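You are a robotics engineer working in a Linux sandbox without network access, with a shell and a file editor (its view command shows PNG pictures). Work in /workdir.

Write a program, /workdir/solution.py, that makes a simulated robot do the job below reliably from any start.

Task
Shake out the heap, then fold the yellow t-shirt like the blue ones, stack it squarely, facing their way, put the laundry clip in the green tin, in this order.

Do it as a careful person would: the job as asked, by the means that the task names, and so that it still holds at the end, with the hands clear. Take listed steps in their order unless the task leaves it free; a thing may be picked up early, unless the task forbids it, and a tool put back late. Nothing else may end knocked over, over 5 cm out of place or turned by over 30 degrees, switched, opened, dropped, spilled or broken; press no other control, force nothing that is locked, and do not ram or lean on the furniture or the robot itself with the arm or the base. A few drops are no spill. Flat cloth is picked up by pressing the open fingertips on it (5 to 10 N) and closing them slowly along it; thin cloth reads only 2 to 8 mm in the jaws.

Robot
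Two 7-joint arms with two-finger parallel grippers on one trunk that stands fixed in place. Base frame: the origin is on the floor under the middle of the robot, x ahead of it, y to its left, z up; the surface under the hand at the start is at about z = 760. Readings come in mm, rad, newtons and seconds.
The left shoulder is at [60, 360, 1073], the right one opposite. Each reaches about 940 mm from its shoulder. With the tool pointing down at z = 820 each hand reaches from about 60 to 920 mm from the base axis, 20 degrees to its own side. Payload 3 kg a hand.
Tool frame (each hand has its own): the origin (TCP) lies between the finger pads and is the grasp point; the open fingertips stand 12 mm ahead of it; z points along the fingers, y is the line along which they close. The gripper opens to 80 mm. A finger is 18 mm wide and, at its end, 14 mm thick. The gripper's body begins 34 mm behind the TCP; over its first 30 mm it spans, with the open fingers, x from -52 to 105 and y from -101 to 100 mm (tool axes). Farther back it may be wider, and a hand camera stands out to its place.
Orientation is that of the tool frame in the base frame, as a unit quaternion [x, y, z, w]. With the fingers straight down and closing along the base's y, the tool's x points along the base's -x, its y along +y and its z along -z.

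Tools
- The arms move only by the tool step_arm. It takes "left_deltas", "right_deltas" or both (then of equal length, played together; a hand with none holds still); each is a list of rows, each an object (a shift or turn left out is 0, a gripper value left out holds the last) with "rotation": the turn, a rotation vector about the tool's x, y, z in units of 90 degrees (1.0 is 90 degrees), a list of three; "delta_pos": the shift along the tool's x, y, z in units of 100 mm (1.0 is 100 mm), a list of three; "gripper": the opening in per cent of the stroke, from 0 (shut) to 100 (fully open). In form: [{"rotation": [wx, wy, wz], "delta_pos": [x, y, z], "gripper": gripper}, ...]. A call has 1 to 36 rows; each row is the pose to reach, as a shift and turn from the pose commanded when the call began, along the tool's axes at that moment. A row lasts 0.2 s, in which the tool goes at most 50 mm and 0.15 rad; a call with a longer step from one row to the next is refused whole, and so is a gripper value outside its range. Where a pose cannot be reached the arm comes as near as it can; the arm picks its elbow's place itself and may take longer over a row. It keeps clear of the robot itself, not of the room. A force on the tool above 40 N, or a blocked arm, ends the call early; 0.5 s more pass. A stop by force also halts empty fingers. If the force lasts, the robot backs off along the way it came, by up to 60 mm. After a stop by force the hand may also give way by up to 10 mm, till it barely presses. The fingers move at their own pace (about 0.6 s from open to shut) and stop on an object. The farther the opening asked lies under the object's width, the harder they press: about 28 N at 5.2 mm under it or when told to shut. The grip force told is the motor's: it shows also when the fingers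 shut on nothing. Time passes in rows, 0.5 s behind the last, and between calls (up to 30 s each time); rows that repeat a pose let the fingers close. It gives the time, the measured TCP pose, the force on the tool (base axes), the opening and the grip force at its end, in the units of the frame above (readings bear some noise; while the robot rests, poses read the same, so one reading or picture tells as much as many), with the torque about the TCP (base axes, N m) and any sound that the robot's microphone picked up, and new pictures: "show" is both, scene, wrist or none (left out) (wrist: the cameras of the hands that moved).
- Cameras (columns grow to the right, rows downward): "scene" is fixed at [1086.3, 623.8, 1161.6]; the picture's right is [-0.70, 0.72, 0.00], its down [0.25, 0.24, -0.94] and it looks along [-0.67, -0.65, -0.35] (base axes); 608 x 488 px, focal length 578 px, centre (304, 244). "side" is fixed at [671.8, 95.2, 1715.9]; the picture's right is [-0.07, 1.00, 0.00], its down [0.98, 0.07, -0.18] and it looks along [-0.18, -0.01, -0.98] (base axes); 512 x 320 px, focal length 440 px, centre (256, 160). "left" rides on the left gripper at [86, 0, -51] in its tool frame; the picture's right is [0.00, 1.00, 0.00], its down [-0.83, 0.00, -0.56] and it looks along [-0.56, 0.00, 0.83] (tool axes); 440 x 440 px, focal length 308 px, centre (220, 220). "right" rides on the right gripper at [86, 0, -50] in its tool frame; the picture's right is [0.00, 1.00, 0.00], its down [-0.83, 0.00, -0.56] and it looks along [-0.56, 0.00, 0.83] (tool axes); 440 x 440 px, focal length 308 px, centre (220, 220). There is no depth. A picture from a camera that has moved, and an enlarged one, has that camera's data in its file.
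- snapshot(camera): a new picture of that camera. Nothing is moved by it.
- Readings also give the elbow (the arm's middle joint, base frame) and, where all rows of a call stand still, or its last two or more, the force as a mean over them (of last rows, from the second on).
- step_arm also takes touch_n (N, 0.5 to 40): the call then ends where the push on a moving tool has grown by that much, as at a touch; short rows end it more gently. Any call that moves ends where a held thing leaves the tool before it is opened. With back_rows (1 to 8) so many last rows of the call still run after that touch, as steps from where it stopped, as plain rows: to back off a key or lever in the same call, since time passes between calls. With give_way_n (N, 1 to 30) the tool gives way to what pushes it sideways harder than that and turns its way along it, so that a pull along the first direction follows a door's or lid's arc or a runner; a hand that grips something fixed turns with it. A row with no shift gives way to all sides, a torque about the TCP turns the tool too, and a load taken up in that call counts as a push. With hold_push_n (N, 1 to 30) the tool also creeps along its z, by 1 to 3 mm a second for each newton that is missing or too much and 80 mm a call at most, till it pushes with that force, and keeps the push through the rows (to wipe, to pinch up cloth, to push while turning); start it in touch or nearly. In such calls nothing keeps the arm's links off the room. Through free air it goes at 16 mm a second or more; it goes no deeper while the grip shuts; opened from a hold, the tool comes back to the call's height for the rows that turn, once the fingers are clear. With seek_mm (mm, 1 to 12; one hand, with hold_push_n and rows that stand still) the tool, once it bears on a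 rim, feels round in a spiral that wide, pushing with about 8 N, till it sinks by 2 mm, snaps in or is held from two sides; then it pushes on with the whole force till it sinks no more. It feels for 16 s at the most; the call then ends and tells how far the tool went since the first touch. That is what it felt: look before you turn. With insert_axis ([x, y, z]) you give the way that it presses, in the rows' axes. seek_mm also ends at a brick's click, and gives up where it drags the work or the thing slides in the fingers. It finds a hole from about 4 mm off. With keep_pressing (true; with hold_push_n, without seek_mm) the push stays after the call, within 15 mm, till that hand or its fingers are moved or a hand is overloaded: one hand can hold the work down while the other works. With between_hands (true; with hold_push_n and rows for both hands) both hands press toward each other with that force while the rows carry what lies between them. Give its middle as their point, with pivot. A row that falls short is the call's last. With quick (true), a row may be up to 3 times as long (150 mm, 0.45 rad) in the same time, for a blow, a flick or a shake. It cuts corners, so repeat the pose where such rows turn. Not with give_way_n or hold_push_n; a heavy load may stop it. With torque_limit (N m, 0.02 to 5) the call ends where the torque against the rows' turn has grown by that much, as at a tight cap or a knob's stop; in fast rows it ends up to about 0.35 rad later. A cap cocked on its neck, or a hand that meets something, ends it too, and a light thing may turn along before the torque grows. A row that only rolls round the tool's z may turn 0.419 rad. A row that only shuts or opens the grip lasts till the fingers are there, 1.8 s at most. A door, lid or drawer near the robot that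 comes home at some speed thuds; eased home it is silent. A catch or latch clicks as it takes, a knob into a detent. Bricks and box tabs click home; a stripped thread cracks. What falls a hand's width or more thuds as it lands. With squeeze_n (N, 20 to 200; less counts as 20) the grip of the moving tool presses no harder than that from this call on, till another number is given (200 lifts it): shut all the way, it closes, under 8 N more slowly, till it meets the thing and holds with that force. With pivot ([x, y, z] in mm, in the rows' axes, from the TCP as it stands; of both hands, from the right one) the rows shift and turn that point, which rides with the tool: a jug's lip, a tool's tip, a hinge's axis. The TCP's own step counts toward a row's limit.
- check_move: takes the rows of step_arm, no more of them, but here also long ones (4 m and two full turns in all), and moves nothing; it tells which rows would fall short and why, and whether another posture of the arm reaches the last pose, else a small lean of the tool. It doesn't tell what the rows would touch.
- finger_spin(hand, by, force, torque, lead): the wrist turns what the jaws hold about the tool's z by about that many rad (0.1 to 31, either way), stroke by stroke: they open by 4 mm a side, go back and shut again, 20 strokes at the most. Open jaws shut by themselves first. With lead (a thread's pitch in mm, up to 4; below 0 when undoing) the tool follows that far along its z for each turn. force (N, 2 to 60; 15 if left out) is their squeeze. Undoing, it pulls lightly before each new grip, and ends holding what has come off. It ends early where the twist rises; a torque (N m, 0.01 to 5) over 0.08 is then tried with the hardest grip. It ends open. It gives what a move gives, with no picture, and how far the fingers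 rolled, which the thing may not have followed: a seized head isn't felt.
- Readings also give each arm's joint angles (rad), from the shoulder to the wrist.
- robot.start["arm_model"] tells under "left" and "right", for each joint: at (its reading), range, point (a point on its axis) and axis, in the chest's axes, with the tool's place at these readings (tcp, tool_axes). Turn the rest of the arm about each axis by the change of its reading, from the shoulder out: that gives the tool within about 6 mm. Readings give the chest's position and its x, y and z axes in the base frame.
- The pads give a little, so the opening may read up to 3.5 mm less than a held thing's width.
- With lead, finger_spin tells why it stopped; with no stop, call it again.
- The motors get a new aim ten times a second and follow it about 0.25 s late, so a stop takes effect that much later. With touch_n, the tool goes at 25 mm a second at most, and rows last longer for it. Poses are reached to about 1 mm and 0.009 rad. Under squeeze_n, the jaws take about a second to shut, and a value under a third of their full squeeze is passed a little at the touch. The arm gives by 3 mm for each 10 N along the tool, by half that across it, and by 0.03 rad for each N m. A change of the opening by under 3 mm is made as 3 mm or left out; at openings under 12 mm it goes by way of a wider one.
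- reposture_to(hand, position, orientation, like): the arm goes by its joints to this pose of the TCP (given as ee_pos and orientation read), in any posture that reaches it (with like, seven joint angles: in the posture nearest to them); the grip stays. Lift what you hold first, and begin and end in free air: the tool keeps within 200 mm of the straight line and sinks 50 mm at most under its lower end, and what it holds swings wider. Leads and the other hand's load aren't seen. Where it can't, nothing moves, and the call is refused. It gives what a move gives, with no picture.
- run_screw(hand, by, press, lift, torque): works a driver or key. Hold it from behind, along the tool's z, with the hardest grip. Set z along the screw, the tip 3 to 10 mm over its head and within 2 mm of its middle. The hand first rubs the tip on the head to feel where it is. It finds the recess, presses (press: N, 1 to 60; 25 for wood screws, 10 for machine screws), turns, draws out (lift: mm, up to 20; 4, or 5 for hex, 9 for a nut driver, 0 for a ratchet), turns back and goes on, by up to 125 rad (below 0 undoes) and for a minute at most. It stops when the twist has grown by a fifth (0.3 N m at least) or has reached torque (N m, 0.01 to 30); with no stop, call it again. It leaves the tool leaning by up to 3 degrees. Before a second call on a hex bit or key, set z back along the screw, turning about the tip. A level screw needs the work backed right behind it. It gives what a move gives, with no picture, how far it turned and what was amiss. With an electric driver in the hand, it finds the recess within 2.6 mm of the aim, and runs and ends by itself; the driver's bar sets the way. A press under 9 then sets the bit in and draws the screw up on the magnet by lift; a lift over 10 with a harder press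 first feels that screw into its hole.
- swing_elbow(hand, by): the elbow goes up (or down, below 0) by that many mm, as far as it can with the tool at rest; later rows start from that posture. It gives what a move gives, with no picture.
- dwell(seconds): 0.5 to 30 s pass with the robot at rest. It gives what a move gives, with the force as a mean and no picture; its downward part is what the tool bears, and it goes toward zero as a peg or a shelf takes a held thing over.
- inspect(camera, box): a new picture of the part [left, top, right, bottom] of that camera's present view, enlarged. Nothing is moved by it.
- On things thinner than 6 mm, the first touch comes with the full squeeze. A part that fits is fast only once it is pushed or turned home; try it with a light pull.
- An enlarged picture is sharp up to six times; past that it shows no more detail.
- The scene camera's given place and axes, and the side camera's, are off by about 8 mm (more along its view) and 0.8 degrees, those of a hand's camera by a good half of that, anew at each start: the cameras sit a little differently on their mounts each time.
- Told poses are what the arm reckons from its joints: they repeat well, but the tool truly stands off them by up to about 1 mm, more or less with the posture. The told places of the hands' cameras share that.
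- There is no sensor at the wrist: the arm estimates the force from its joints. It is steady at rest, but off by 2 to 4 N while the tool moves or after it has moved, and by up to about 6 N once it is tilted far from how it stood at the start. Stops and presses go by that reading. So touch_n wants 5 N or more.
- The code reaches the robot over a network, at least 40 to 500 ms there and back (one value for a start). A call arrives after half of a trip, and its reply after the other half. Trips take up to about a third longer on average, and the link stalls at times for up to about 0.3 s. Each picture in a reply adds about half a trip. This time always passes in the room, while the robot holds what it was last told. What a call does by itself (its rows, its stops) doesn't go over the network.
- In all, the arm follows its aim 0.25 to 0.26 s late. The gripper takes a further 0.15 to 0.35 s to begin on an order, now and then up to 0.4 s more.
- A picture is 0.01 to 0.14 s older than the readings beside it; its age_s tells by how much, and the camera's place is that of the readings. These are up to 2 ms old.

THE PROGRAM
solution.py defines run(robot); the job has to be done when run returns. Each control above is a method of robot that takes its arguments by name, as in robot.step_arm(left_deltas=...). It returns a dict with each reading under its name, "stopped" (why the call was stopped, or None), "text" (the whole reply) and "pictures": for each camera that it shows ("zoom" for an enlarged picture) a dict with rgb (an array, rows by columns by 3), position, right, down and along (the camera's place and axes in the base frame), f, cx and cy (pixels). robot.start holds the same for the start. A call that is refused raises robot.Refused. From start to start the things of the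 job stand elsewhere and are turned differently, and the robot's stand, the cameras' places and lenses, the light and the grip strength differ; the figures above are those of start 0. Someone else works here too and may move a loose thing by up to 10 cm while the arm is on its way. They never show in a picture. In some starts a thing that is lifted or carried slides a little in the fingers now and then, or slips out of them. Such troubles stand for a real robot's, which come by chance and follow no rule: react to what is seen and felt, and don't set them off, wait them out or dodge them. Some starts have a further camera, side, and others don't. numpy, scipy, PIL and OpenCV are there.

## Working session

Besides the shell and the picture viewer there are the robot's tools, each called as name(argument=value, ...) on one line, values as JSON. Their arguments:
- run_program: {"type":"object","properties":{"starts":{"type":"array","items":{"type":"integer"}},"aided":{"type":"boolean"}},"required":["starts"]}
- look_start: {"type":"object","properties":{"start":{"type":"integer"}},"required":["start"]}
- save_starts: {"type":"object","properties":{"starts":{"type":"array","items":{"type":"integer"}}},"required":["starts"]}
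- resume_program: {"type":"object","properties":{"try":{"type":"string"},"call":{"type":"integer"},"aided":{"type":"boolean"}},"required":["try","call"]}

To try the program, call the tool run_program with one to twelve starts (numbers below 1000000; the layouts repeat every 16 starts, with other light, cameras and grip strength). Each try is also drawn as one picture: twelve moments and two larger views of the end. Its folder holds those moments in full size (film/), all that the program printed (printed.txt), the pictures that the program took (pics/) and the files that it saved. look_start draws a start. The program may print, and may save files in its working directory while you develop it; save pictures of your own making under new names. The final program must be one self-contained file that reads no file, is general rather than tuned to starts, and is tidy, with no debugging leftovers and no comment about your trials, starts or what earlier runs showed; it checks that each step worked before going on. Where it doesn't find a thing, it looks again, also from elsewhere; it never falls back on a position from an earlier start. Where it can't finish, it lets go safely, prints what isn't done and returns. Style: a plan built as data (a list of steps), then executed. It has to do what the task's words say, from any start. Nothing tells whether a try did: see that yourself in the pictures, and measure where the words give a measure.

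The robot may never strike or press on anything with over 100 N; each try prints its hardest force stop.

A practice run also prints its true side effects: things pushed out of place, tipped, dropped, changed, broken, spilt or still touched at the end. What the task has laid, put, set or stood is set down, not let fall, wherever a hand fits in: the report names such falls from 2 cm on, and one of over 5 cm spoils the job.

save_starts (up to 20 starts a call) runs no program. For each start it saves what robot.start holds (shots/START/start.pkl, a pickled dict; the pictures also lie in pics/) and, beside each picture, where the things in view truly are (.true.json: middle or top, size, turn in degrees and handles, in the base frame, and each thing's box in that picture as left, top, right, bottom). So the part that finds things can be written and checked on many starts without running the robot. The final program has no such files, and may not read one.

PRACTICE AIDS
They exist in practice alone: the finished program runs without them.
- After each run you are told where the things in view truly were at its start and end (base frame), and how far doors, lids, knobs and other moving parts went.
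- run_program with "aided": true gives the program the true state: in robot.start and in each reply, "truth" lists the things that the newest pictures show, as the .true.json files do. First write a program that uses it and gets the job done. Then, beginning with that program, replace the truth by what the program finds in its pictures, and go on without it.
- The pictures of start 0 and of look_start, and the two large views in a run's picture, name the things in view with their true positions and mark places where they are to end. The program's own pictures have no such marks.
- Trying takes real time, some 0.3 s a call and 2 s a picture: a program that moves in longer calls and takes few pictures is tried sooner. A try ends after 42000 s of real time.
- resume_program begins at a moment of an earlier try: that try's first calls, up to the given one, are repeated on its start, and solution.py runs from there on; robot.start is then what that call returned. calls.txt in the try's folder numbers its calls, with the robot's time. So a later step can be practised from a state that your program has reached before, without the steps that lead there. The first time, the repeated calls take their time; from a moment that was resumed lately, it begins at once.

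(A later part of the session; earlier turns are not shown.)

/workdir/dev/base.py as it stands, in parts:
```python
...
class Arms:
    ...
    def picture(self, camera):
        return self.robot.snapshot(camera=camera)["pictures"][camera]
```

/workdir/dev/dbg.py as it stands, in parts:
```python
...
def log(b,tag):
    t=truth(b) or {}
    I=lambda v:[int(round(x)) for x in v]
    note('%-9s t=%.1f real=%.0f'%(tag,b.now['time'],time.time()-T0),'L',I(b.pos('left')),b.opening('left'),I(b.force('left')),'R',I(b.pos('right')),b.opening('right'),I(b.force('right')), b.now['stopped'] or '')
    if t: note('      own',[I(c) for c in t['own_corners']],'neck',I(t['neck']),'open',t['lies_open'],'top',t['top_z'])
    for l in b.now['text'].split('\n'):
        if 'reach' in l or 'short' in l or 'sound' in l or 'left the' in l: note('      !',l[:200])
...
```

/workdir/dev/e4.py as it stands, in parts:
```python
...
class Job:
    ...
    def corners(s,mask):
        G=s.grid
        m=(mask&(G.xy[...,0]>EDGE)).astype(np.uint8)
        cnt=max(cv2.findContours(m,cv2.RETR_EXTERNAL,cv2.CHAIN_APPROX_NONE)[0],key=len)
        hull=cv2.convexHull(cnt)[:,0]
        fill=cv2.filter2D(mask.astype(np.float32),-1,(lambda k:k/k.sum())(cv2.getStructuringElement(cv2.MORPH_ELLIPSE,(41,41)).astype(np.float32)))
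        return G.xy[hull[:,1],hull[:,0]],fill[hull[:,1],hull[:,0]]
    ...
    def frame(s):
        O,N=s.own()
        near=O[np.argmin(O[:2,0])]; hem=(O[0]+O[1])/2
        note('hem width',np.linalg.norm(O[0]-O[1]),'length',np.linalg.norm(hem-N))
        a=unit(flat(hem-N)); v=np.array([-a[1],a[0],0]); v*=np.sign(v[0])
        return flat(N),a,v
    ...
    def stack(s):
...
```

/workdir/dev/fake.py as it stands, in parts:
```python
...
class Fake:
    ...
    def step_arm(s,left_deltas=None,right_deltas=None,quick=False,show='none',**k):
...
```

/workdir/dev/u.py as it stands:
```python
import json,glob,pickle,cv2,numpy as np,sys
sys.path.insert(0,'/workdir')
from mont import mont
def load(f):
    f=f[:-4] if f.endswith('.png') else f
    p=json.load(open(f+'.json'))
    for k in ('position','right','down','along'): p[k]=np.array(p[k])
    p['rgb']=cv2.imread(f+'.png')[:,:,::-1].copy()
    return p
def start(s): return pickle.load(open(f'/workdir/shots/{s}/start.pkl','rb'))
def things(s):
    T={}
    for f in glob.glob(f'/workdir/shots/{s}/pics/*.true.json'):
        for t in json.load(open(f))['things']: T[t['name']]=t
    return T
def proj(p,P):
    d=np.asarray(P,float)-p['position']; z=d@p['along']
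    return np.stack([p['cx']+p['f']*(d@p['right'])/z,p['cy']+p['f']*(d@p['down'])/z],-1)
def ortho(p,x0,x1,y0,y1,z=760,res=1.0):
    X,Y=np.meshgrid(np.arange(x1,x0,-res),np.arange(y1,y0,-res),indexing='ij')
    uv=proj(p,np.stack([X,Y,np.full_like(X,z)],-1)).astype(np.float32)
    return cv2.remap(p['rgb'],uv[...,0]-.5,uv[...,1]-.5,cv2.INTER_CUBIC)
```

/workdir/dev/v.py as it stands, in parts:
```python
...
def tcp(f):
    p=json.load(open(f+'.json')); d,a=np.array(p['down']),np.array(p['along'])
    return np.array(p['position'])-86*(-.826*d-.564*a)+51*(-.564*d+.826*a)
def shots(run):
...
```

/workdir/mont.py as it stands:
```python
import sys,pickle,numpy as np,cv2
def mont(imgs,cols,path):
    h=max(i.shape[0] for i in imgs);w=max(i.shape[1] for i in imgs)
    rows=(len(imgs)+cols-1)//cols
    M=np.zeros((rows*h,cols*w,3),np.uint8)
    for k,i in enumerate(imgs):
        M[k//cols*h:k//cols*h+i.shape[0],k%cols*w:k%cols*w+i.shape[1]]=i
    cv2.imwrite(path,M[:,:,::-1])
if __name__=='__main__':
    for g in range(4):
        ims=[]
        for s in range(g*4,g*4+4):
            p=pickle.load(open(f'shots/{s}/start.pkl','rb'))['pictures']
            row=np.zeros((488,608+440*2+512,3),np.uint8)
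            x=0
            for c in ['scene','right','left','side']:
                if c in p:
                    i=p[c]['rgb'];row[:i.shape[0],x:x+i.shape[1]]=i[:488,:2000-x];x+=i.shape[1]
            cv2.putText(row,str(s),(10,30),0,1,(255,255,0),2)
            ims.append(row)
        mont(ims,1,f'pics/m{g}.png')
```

```bash
cd /workdir/dev; cat > f1.py <<'E'
"""Shakes out the yellow t-shirt, folds it onto the pile of blue ones and puts the laundry clip in the green tin.

The shirt is hung from both hands and trailed onto the table, first by its sleeves and then by its hem, till it lies
flat and face up. It is folded across by a pinch along its waist, and its sides are folded in as it is laid on the
pile. Both hands must reach the pile for that, so its tray is slid nearer and back again afterwards.

Lengths are in mm and angles in degrees, in the robot's base frame.
"""
from collections import namedtuple

import cv2
import numpy as np
from scipy import ndimage
from scipy.spatial.transform import Rotation

X, Y, Z = np.eye(3)
HANDS = ("left", "right")
SIDE = {"left": 1.0, "right": -1.0}
SHOULDER = {hand: np.array([60.0, 360.0 * SIDE[hand], 1073.0]) for hand in HANDS}
FINGERS_DOWN = np.diag([-1.0, 1.0, -1.0])
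WRIST_REACH = 706.0
CAMERA_CORNERS = np.array([[x, y, -36.0] for x in (66, 85, 105) for y in (-22, 22)])
TABLE = 760.0


class Trouble(Exception):
    """A step did not work out."""


def unit(v):
    return np.asarray(v, float) / max(np.linalg.norm(v), 1e-9)


def heading(yaw):
    return np.array([np.cos(np.radians(yaw)), np.sin(np.radians(yaw)), 0.0])


def bearing(v):
    return float(np.degrees(np.arctan2(v[1], v[0])))


def nearest(yaw, about, period=180.0):
    return (yaw - about + period / 2) % period - period / 2 + about


def level(p, z=0.0):
    return np.array([p[0], p[1], z], float)


def apart(p, q):
    return float(np.hypot(p[0] - q[0], p[1] - q[1]))


class Place(namedtuple("Place", "centre yaw")):
    """Where a thing lies on the table, and which way its own x axis points."""

    def at(self, ahead, left=0.0, z=0.0):
        return level(self.centre, z) + ahead * heading(self.yaw) + left * heading(self.yaw + 90)

    def local(self, points):
        return (np.asarray(points)[..., :2] - self.centre[:2]) @ np.c_[heading(self.yaw), heading(self.yaw + 90)][:2]

    def covers(self, points, size, margin=0.0):
        return (np.abs(self.local(points)) < np.array(size[:2]) / 2 + margin).all(-1)


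# ---------------------------------------------------------------- moving

def tool_axes(yaw, pitch=0.0, roll=0.0):
    """Fingers down, then pitched away from the camera's side, rolled, and turned about the vertical."""
    return Rotation.from_euler("ZXY", [yaw, roll, -pitch], degrees=True).as_matrix() @ FINGERS_DOWN


def stretch(hand, p, axes):
    """How far the wrist is from the shoulder with the tool at this pose."""
    out = p - 207.0 * axes[:, 2] - SHOULDER[hand]
    return np.linalg.norm(out - 88.0 * unit(out - (out @ axes[:, 2]) * axes[:, 2]))


def leaned(hand, p, axes):
    """The tool's axes, leaned away from the shoulder as far as it takes to reach p."""
    if stretch(hand, p, axes) <= WRIST_REACH:
        return axes
    hinge = unit(np.cross(axes[:, 2], p - SHOULDER[hand]))
    low, high = 0.0, 1.1
    for _ in range(9):
        middle = (low + high) / 2
        if stretch(hand, p, Rotation.from_rotvec(hinge * middle).as_matrix() @ axes) > WRIST_REACH:
            low = middle
        else:
            high = middle
    return Rotation.from_rotvec(hinge * high).as_matrix() @ axes


def rotation_from(a, b):
    return Rotation.from_matrix(a.T @ b).as_rotvec()


def to(p=None, yaw=None, pitch=None, roll=None, grip=None):
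    """One hand's part of a waypoint; what is left out stays as it is."""
    aim = [*([None] * 3 if p is None else p), yaw, pitch, roll]
    return np.array([np.nan if v is None else v for v in aim], float), grip


def pair(middle, span, turn=0.0, pitch=(0, 0), tilt=(0, 0), grip=None):
    """Both hands side by side with their cameras outward; turn swings the left one away from the robot.

    Pitch leans a hand toward its camera, tilt leans it toward the side that faced the robot before the turn.
    """
    half = heading(90 - turn) * span / 2
    return {hand: to(np.asarray(middle) + SIDE[hand] * half, -90 * SIDE[hand] - turn, p, t * SIDE[hand], grip)
            for hand, p, t in zip(HANDS, pitch, tilt)}


def paced(waypoint, step):
    """The waypoint, approached in rows of at most this length."""
    return {**waypoint, "step": step}


PAUSE = {}
Row = namedtuple("Row", "p axes grip aim")


class Arms:
    """Plays waypoints, each a dict of to() by hand, as rows of step_arm."""

    def __init__(self, robot):
        self.robot = robot
        self.now = robot.start
        self.told = {hand: (self.position(hand), self.axes(hand)) for hand in HANDS}
        self.aim = {}
        for hand in HANDS:
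            yaw, roll, pitch = Rotation.from_matrix(self.axes(hand) @ FINGERS_DOWN).as_euler("ZXY", degrees=True)
            self.aim[hand] = np.r_[self.position(hand), nearest(yaw, -45 * SIDE[hand], 360), -pitch, roll]

    def position(self, hand):
        return np.array(self.now[hand + "_ee_pos"], float)

    def axes(self, hand):
        return Rotation.from_quat(self.now[hand + "_orientation"]).as_matrix()

    def opening(self, hand):
        return self.now[hand + "_opening"]

    def shifted(self, shift, hands=HANDS, grip=None):
        return {hand: to(self.aim[hand][:3] + shift, grip=grip) for hand in hands}

    def rows(self, way, step, turn):
        hands = [hand for hand in HANDS if any(hand in waypoint for waypoint in way)]
        aim = {hand: self.aim[hand] for hand in hands}
        last = {hand: self.told[hand] for hand in hands}
        rows = []
        for waypoint in way:
            wish = {hand: waypoint.get(hand, to()) for hand in hands}
            change = {hand: np.nan_to_num(wish[hand][0] - aim[hand]) for hand in hands}
            stride = waypoint.get("step", step)
            count = int(np.ceil(max(max(np.linalg.norm(c[:3]) / stride, np.radians(np.linalg.norm(c[3:])) / turn, 1)
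                                    for c in change.values()) - 1e-6))
            for _ in range(count):
                aim = {hand: aim[hand] + change[hand] / count for hand in hands}
                pose = {hand: (a[:3], leaned(hand, a[:3], tool_axes(*a[3:]))) for hand, a in aim.items()}
                moves = {hand: (pose[hand][0] - last[hand][0], rotation_from(last[hand][1], pose[hand][1]))
                         for hand in hands}
                parts = int(np.ceil(max(max(np.linalg.norm(d) / (stride + 4), np.linalg.norm(r) / (turn + 0.008), 1)
                                        for d, r in moves.values())))
                for k in np.arange(1, parts + 1) / parts:
                    rows.append({hand: Row(last[hand][0] + k * d, last[hand][1] @ Rotation.from_rotvec(k * r).as_matrix(),
                                           wish[hand][1], aim[hand]) for hand, (d, r) in moves.items()})
                last = pose
        return rows

    def delta(self, hand, row):
        p, axes = self.told[hand]
        delta = {"delta_pos": (axes.T @ (row.p - p) / 100).tolist(),
                 "rotation": (rotation_from(axes, row.axes) / (np.pi / 2)).tolist()}
        if row.grip is not None:
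            delta["gripper"] = float(np.clip(row.grip / 0.8, 0, 100))
        return delta

    def miss(self, hand, row):
        """How far the hand is from a row; a turn counts as the travel of a point 150 mm away."""
        return max(np.linalg.norm(self.position(hand) - row.p),
                   150 * np.linalg.norm(rotation_from(self.axes(hand), row.axes)))

    def play(self, *way, step=45.0, turn=0.138, show="none", **options):
        """Tells whether the hands got to the last waypoint."""
        rows = self.rows(way, step, turn)
        pressing = "hold_push_n" in options
        for first in range(0, len(rows), 36):
            batch = rows[first:first + 36]
            deltas = {hand + "_deltas": [self.delta(hand, row[hand]) for row in batch] for hand in batch[0]}
            self.now = self.robot.step_arm(**deltas, **options, show=show if first + 36 >= len(rows) else "none")
            arrived = not self.now["stopped"]
            for hand, row in batch[-1].items():
                if self.now["stopped"] or pressing or self.miss(hand, row) > 14:
                    reached = min((row[hand] for row in batch), key=lambda row: self.miss(hand, row))
                    self.told[hand] = (self.position(hand), self.axes(hand))
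                    self.aim[hand] = np.r_[self.position(hand), reached.aim[3:]]
                    arrived &= pressing or self.miss(hand, row) < 30
                else:
                    self.told[hand], self.aim[hand] = (row.p, row.axes), row.aim
            if not arrived:
                return False
        return True

    def go(self, *way, **options):
        if not self.play(*way, **options):
            raise Trouble(self.now["stopped"] or "a hand did not get where it was sent")

    def fly(self, *way, step=90.0, **options):
        """A brisk move through free air."""
        self.go(*way, step=step, turn=0.3, quick=True, **options)

    def view(self, hand):
        return self.now["pictures"][hand]
E
cat > f2.py <<'E'


# ---------------------------------------------------------------- seeing

CELL = 2.0
TRAY_SIZE = (270, 240, 9)
PILE_SIZE = (229, 189, 46)
BASKET_SIZE = (220, 270, 60)
TIN_SIZE = (120, 80, 30)
CLIP_SIZE = (80, 22, 16)

# The shirt's own frame has its origin in the big pad of the paw print and its x axis toward the collar.
COLLAR_TIP = 203
BODY_HALF_WIDTH = 158
NECKLINE = [(162, 140), (192, 62), (202, 50), (191, 25), (191, -25), (202, -50), (192, -62), (162, -140)]
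PAW = [(0, 0, 23), (25, 40, 9), (48, 14, 9), (48, -14, 9), (25, -40, 9)]

COLOURS = {
    "yellow": lambda red, yellow: (yellow - red > 0.42) & (red > 0.03),
    "blue": lambda red, yellow: (red < 0.0) & (yellow < 0.04),
    "green": lambda red, yellow: (red < 0.0) & (yellow > 0.08),
    "red": lambda red, yellow: (red > 0.5) & (red - yellow > 0.25),
}


def tones(picture):
    """The logs of red over green, of green over blue, and of green."""
    r, g, b = np.moveaxis(np.log(cv2.GaussianBlur(picture["rgb"].astype(np.float32), (0, 0), 0.8) + 2.0), -1, 0)
    return r - g, g - b, g


def patches(mask, least=0):
    """The connected parts of a mask, the largest first."""
    labels, count = ndimage.label(mask)
    areas = np.bincount(labels.ravel())[1:]
    return [labels == k + 1 for k in np.argsort(-areas) if areas[k] >= least]


def coloured(picture, colour):
    return ndimage.binary_opening(COLOURS[colour](*tones(picture)[:2]), np.ones((2, 2)))


def shirt_in(picture):
    """The largest patch of yellow cloth, with its print filled in."""
    found = patches(ndimage.binary_opening(coloured(picture, "yellow"), np.ones((3, 3))), 200)
    return ndimage.binary_fill_holes(found[0]) if found else np.zeros(picture["rgb"].shape[:2], bool)


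def shows_print(picture):
    """Whether there is a round brown spot with cloth all round it."""
    red, yellow, green = tones(picture)
    cloth = yellow - red > 0.36
    for spot in patches(ndimage.binary_opening((yellow - red < 0.26) & (red > 0.3), iterations=2), 150):
        ring = ndimage.binary_dilation(spot, iterations=10) & ~ndimage.binary_dilation(spot, iterations=6)
        if cloth[ring].mean() > 0.9 and np.median(green[spot]) < np.median(green[ring]) - 0.3:
            return True
    return False


class Map:
    """A top view of part of the table: rows run along x, columns along y."""

    def __init__(self, centre, half_x, half_y):
        self.corner = np.array([centre[0] - half_x, centre[1] - half_y], float)
        steps = [np.arange(0, 2 * half, CELL) for half in (half_x, half_y)]
        self.xy = self.corner + np.stack(np.meshgrid(*steps, indexing="ij"), -1)

    def pixels(self, picture, z):
        ray = np.dstack([self.xy, np.full(self.xy.shape[:2], z)]) - picture["position"]
        depth = np.maximum(ray @ picture["along"], 1.0)
        return [(picture[centre] - 0.5 + picture["f"] * (ray @ picture[axis]) / depth).astype(np.float32)
                for centre, axis in (("cx", "right"), ("cy", "down"))]

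    def lay(self, picture, image, z):
        """An image from the picture's camera, as it would lie on the plane at height z; 0 out of view."""
        return cv2.remap(image.astype(np.float32), *self.pixels(picture, z), cv2.INTER_LINEAR)

    def seen(self, picture, z):
        return self.lay(picture, np.ones(picture["rgb"].shape[:2]), z) > 0.99

    def at(self, values, points):
        cells = np.rint((np.asarray(points)[..., :2] - self.corner) / CELL).astype(int)
        return values[tuple(np.moveaxis(np.clip(cells, 0, np.array(values.shape) - 1), -1, 0))]

    def fit(self, values, pattern, yaws, near, within):
        """The place where a pattern matches the values best, and the mean value that it finds there."""
        weights = pattern.weights
        far = np.linalg.norm(self.xy - np.asarray(near)[:2], axis=2) > within
        best = (-np.inf, None)
        for yaw in yaws:
            turn = cv2.getRotationMatrix2D((len(weights) // 2,) * 2, float(yaw), 1.0)
            kernel = cv2.warpAffine(weights, turn, weights.shape)
            match = cv2.filter2D(values.astype(np.float32), -1, kernel, borderType=cv2.BORDER_CONSTANT)
            match[far] = -np.inf
            cell = np.unravel_index(np.argmax(match), match.shape)
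            if match[cell] > best[0]:
                best = (float(match[cell]), Place(level(self.xy[cell]), float(yaw)))
        return best[1], best[0] / np.abs(weights).sum()


class Pattern:
    """Weights that are positive just inside an outline and negative just outside it."""

    def __init__(self, radius):
        steps = np.arange(-int(radius / CELL), int(radius / CELL) + 1) * CELL
        self.xy = np.stack(np.meshgrid(steps, steps, indexing="ij"), -1)
        self.weights = np.zeros(self.xy.shape[:2], np.float32)

    def edges(self, corners, width, weight=1.0):
        """Adds a line through corners that run clockwise round the thing, seen from above."""
        for a, b in zip(np.array(corners, float), np.array(corners[1:], float)):
            way = unit(b - a)
            along, inward = (self.xy - a) @ way, (self.xy - a) @ [way[1], -way[0]]
            band = (along >= 0) & (along < np.linalg.norm(b - a))
            self.weights += weight * band * np.clip(inward / CELL, -1, 1) * np.clip(1.5 - 1.5 * np.abs(inward) / width, 0, 1)
        return self

    def spots(self, spots, weight):
        for x, y, radius in spots:
            distance = np.linalg.norm(self.xy - [x, y], axis=2)
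            self.weights += weight * ((distance < radius + 6) * 1.0 - 2 * (distance < radius))
        return self


def rectangle(size, width):
    x, y = size[0] / 2, size[1] / 2
    return Pattern(np.hypot(x, y) + 2 * width).edges([(x, y), (x, -y), (-x, -y), (-x, y), (x, y)], width)


def find_coloured(picture, near, colour, size, slack):
    """A patch of this colour and of about this size, with its x axis along its length."""
    area = Map(near, 260, 330)
    top = TABLE + size[2]
    seen = ndimage.binary_erosion(area.seen(picture, top), iterations=2)
    mask = ndimage.binary_closing(area.lay(picture, coloured(picture, colour), top) > 0.5, iterations=3)
    for patch in patches(mask, 0.3 * size[0] * size[1] / CELL ** 2):
        centre, sides, angle = cv2.minAreaRect(area.xy[patch].astype(np.float32))
        if seen[patch].all() and np.abs(np.sort(sides)[::-1] - size[:2]).max() < slack:
            return Place(level(centre), nearest(angle + 90 * (sides[1] > sides[0]), -45))
    return None


def find_clip(picture, near):
    return find_coloured(picture, near, "red", CLIP_SIZE, 22)


def find_tin(picture, near):
    return find_coloured(picture, near, "green", TIN_SIZE, 28)


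def find_pile(picture, near):
    return find_coloured(picture, near, "blue", PILE_SIZE, 50)


def find_tray(picture, near):
    """The tray is of a warmer brown than the table; the shirts on it count as part of it."""
    red, yellow, _ = tones(picture)
    warmth = np.clip((red + yellow - np.median(red + yellow)) / 0.2 - 1, -1, 1)
    warmth[ndimage.binary_dilation(coloured(picture, "blue"), iterations=3)] = 1
    area = Map(near, 300, 300)
    values = area.lay(picture, warmth, TABLE + 7)
    place, score = area.fit(values, rectangle(TRAY_SIZE, 8), np.arange(-40, 41, 4), near, 130)
    place, score = area.fit(values, rectangle(TRAY_SIZE, 8), place.yaw + np.arange(-3, 3.1, 0.75), place.centre, 20)
    note('tray score',round(score,2))  #dbg
    return place if score > 0.35 else None


def find_basket(picture, near):
    """The basket's rim is brighter and warmer than what lies round it."""
    area = Map(near, 260, 330)
    top = TABLE + BASKET_SIZE[2]
    image = sum(tones(picture))
    values = area.lay(picture, image - np.median(image), top)
    place, score = area.fit(values, rectangle(BASKET_SIZE, 7), np.arange(-14, 15, 2), near, 150)
    note('basket score',round(score,3))  #dbg
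    return place if score > 0.04 else None


def find_table_edge(picture):
    """The x of the table's front edge, where the warm brown of the floor ends."""
    area = Map(picture["position"] + 80 * X, 76, 200)
    red, yellow, _ = tones(picture)
    profile = np.median(area.lay(picture, red + yellow, TABLE), axis=1)
    drop = profile[:-4] - profile[4:]
    return float(area.xy[2 + np.argmax(drop), 0, 0]) if drop.max() > 0.08 else None


class Cloth:
    """The shirt on the plane at height z, as both hand cameras see it."""

    def __init__(self, pictures, centre, z, table_edge):
        self.map = area = Map(centre, 300, 340)
        views = [np.where(area.seen(p, z), area.lay(p, shirt_in(p), z), np.nan) for p in pictures]
        self.mask = np.fmin(*views) > 0.5
        self.points = area.xy[self.mask]
        if len(self.points) < 2000:
            raise Trouble("the shirt is not in view")
        self.on_table = area.xy[..., 0] > table_edge + 4
        plain = np.mean([area.lay(p, coloured(p, "yellow"), z) for p in pictures], axis=0) * self.mask
        self.values = (2 * plain - 1) * self.on_table

    def share(self, start, end):
        """How much of a line lies on the cloth."""
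        return self.map.at(self.mask, np.linspace(start, end, 40)).mean()

    def extent(self, start, way):
        """How far the cloth goes on from a point."""
        steps = np.arange(0, 330, CELL)
        return float(steps[np.argmin(self.map.at(self.mask, start + steps[:, None] * way))])

    def tips(self):
        """The two points that lie farthest apart across the table, by hand."""
        way = heading(max(range(50, 131, 5), key=lambda yaw: np.ptp(self.points @ heading(yaw)[:2])))[:2]
        return {hand: self.points[np.argmax(self.points @ way * SIDE[hand])] for hand in HANDS}

    def hold_near(self, tip, yaw, gap):
        """The place nearest to a tip, turned by about this yaw, where both fingers land on cloth."""
        inside = ndimage.distance_transform_edt(self.mask & self.on_table) * CELL
        spots = self.points[np.linalg.norm(self.points - tip, axis=1) < 110]
        options = []
        for turn in range(-40, 41, 10):
            finger = heading(yaw + turn + 90)[:2] * (gap / 2 + 7)
            room = np.minimum(self.map.at(inside, spots + finger), self.map.at(inside, spots - finger))
            cost = np.linalg.norm(spots - tip, axis=1) + 6 * np.maximum(0, 7 - room) + 0.15 * abs(turn)
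            options.append((cost.min(), Place(level(spots[np.argmin(cost)]), yaw + turn)))
        return min(options, key=lambda option: option[0])[1]

    def hem(self):
        """The middle of a straight near edge as wide as the body, with x into the cloth, and its length."""
        yaw = 0.0
        near = self.points[self.points[:, 0] < self.points[:, 0].min() + 130]
        for _ in range(2):
            left, right = (level(near[np.argmax(near @ heading(yaw + 135 * side)[:2])]) for side in (1, -1))
            yaw = bearing(left - right) - 90
        hem, half = Place((left + right) / 2, yaw), apart(left, right) / 2
        straight = self.share(hem.at(22, half - 20), hem.at(22, 20 - half)) > 0.9 and \
            self.share(hem.at(-28, half), hem.at(-28, -half)) < 0.1
        note('hem',hem,half*2,straight)  #dbg
        return (hem, 2 * half) if straight and 120 < half < 180 and abs(yaw) < 35 else None

    def face(self, yaws):
        """The shirt's own frame, if the print shows and the collar points about one of these ways."""
        paw = Pattern(70).spots(PAW, 1.0)
        place, score = self.map.fit(self.values, paw, [yaw + turn for yaw in yaws for turn in range(-30, 31, 5)],
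                                    self.points.mean(0), 220)
        note('paw',place,round(score,2))  #dbg
        if score < 0.4:
            return None
        whole = Pattern(235).spots(PAW, 2.0).edges(NECKLINE, 12)
        whole.edges([(-110, BODY_HALF_WIDTH), (0, BODY_HALF_WIDTH)], 12)
        whole.edges([(0, -BODY_HALF_WIDTH), (-110, -BODY_HALF_WIDTH)], 12)
        return self.map.fit(self.values, whole, place.yaw + np.arange(-7, 7.1), place.centre, 10)[0]
E
cat > t10.py <<'E'
from u import *
import v,time
note=lambda *a: print('    ',*a)
exec(open('f1.py').read()+open('f2.py').read())
np.set_printoptions(precision=0,suppress=True)
def err(pl,t,off=0): return 'NONE' if pl is None else ('%s %.0f'%((pl.centre-t['centre'])[:2],nearest(pl.yaw-t['yaw']+off,0)) if t else str(pl))
if 'a' in sys.argv:
  for s in (0,1,2,3,4,5,6,8,9,10,11):
    T=things(s); y0=T['yellow t-shirt']['centre'][1]; t0=time.time()
    L=load(f'/workdir/runs/006_start{s}/pics/002_left'); R=load(f'/workdir/runs/006_start{s}/pics/002_right'); L1=load(f'/workdir/runs/006_start{s}/pics/001_left')
    n=[650,y0+330]
    print(s,'clip',err(find_clip(L,n),T['laundry clip']),'tin',err(find_tin(L1,n),T['green tin']),'pile',err(find_pile(L,[800,y0+300]),T.get('folded blue t-shirt'),90),'tray',err(find_tray(L,[850,y0+280]),T.get('flat wooden tray'),90),'basket',err(find_basket(R,[690,y0-370]),T.get('shallow wicker basket'),90),'%.1fs'%(time.time()-t0))
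if 'b' in sys.argv:
  for s in (0,1,3,4,8,9,10,11,12,15):
    S=v.shots(f'/workdir/runs/015_start{s}'); K=[x for x in S if x[0]['tag']=='look']; t0=time.time()
    for i in (1,2)[:len(K)-1]:
        d,g=K[i]; c=Cloth([load(g[h]) for h in HANDS],[700,(d['L'][1]+d['R'][1])/2],764,553)
        if i==1: print(s,'hem true',np.mean(d['own'][:2],0)); c.hem(); c.face((0,180))
        else: f=c.face((0,180)); print('   face',f,f and f.at(191),d['neck'])
    print('   print',[[shows_print(load(g[h])) for h in HANDS] for d,g in S if d['tag']=='trail'],'%.1fs'%(time.time()-t0))
E
python3 t10.py a b
```

```text
     tray score 0.56
     basket score 0.117
0 clip [ 8. 11.] -2 tin [ 8. 10.] -0 pile Place(centre=array([862., 189.,   0.]), yaw=14.03624439239502) tray Place(centre=array([882., 189.,   0.]), yaw=13.5) basket Place(centre=array([ 692., -465.,    0.]), yaw=-4.0) 0.6s
     tray score 0.64
     basket score 0.154
1 clip [-2. -2.] -2 tin [-3. -2.] 1 pile [-15.  -1.] -0 tray Place(centre=array([826., 379.,   0.]), yaw=2.5) basket [0. 0.] 0 0.5s
     tray score 0.49
     basket score 0.091
2 clip NONE tin [2. 2.] -0 pile Place(centre=array([855., 384.,   0.]), yaw=-4.763648986816406) tray Place(centre=array([878., 381.,   0.]), yaw=-6.5) basket Place(centre=array([ 694., -281.,    0.]), yaw=2.0) 0.6s
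     tray score 0.58
     basket score 0.11
3 clip [ 2. -6.] 3 tin [ 2. -4.] 1 pile Place(centre=array([867., 384.,   0.]), yaw=-4.398712158203125) tray Place(centre=array([888., 381.,   0.]), yaw=-5.5) basket Place(centre=array([ 686., -263.,    0.]), yaw=-2.0) 0.6s
     tray score 0.61
     basket score 0.132
4 clip NONE tin [0. 3.] -0 pile Place(centre=array([809., 440.,   0.]), yaw=0.0) tray Place(centre=array([826., 437.,   0.]), yaw=0.0) basket [-5.  0.] 0 0.6s
     tray score 0.62
     basket score 0.115
5 clip [ 3. -3.] 1 tin [ 3. -5.] -1 pile Place(centre=array([832., 373.,   0.]), yaw=-1.1934967041015625) tray Place(centre=array([850., 371.,   0.]), yaw=-2.5) basket [ 2. -2.] 1 0.6s
     tray score 0.45
     basket score 0.111
6 clip [ 0. -1.] 4 tin [ 3. -3.] -1 pile [-25.  10.] 4 tray [-2. -7.] -0 basket [-1. -1.] 0 0.6s
     tray score 0.63
     basket score 0.141
8 clip [-5. -5.] 0 tin [-4. -5.] 0 pile [-15.  -5.] 1 tray Place(centre=array([838., 271.,   0.]), yaw=-3.25) basket [-2.  2.] 1 0.5s
     tray score 0.63
     basket score 0.153
9 clip [-8. -1.] -4 tin [-5. -1.] -0 pile Place(centre=array([811., 217.,   0.]), yaw=-1.2188644409179688) tray Place(centre=array([828., 217.,   0.]), yaw=-3.25) basket [-2.  0.] 1 0.5s
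     tray score 0.44
     basket score 0.128
10 clip [2. 7.] -0 tin [2. 7.] -1 pile Place(centre=array([874., 386.,   0.]), yaw=0.0) tray Place(centre=array([888., 385.,   0.]), yaw=0.0) basket Place(centre=array([ 686., -247.,    0.]), yaw=6.0) 0.6s
     tray score 0.62
     basket score 0.151
11 clip [5. 0.] -3 tin [8. 0.] -0 pile Place(centre=array([828., 317.,   0.]), yaw=4.864514350891113) tray Place(centre=array([848., 315.,   0.]), yaw=4.75) basket [-2. -1.] 0 0.5s
0 hem true [658. -94. 764.]
     hem Place(centre=array([ 672., -104.,    0.]), yaw=2.993132005979078) 306.41801513618617 True
     paw Place(centre=array([894., -56.,   0.]), yaw=200.0) 0.33
     paw Place(centre=array([ 746., -295.,    0.]), yaw=155.0) 0.35
   face None None [571, -100, 762]
   print [[False, False], [False, False]] 0.9s
1 hem true [650. 114. 765.]
     hem Place(centre=array([653., 112.,   0.]), yaw=4.222230206142697) 298.8109770406703 True
     paw Place(centre=array([778., -49.,   0.]), yaw=30.0) 0.38
   print [[False, False]] 0.6s
3 hem true [686.  64. 764.]
     hem Place(centre=array([686.,  60.,   0.]), yaw=-1.4782726566888726) 310.1032086257735 True
     paw Place(centre=array([858.,  73.,   0.]), yaw=190.0) 0.42
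     paw Place(centre=array([746.,  72.,   0.]), yaw=180.0) 0.69
   face Place(centre=array([748.,  74.,   0.]), yaw=183.0) [557.  65.   0.] [564, 65, 762]
   print [[False, False], [True, True]] 1.3s
4 hem true [664.  97. 764.]
     hem Place(centre=array([668.,  96.,   0.]), yaw=0.0) 290.0 True
     paw Place(centre=array([896., 149.,   0.]), yaw=180.0) 0.35
     paw Place(centre=array([758., 123.,   0.]), yaw=180.0) 0.6
   face Place(centre=array([762., 117.,   0.]), yaw=180.0) [571. 117.   0.] [565, 121, 762]
   print [[False, False], [True, True]] 1.3s
8 hem true [685. -28. 764.]
     hem Place(centre=array([688., -31.,   0.]), yaw=-3.8395963379534663) 298.67038688159226 True
     paw Place(centre=array([870., -60.,   0.]), yaw=180.0) 0.42
     paw Place(centre=array([754., -22.,   0.]), yaw=180.0) 0.77
   face Place(centre=array([754., -22.,   0.]), yaw=180.0) [563. -22.   0.] [563, -21, 762]
   print [[False, False], [True, True]] 1.6s
9 hem true [ 708. -134.  764.]
     hem Place(centre=array([ 712., -140.,    0.]), yaw=-2.305966723995013) 298.24151287169934 True
     paw Place(centre=array([ 846., -164.,    0.]), yaw=175.0) 0.42
     paw Place(centre=array([ 764., -124.,    0.]), yaw=180.0) 0.75
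   face Place(centre=array([ 764., -124.,    0.]), yaw=179.0) [ 573. -121.    0.] [572, -116, 762]
   print [[False, False], [True, True]] 1.4s
10 hem true [655. 112. 765.]
     hem Place(centre=array([663., 107.,   0.]), yaw=1.8357747405457019) 312.1602152741441 True
     paw Place(centre=array([920.,   5.,   0.]), yaw=150.0) 0.3
     paw Place(centre=array([750., 254.,   0.]), yaw=195.0) 0.36
   face None None [557, 76, 762]
   print [[False, False], [False, False]] 1.2s
11 hem true [684. -40. 764.]
     hem Place(centre=array([690., -43.,   0.]), yaw=-0.7440592028887067) 308.0259729308553 True
     paw Place(centre=array([872., -75.,   0.]), yaw=180.0) 0.47
     paw Place(centre=array([758., -25.,   0.]), yaw=180.0) 0.8
   face Place(centre=array([758., -25.,   0.]), yaw=180.0) [567. -25.   0.] [564, -22, 762]
   print [[False, False], [True, True]] 1.7s
12 hem true [638.   4. 764.]
     hem Place(centre=array([645.,  -2.,   0.]), yaw=6.508956440502573) 299.93332592427936 True
     paw Place(centre=array([ 856., -111.,    0.]), yaw=200.0) 0.34
     paw Place(centre=array([ 740., -198.,    0.]), yaw=170.0) 0.38
   face None None [555, -20, 762]
   print [[False, False], [False, False]] 2.2s
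15 hem true [655. -90. 764.]
     hem Place(centre=array([658., -90.,   0.]), yaw=3.7152891054287664) 308.6486675817668 True
     paw Place(centre=array([872., -54.,   0.]), yaw=180.0) 0.39
     paw Place(centre=array([904., -11.,   0.]), yaw=185.0) 0.33
   face None None [564, -114, 762]
   print [[False, False], [False, False]] 1.6s
```

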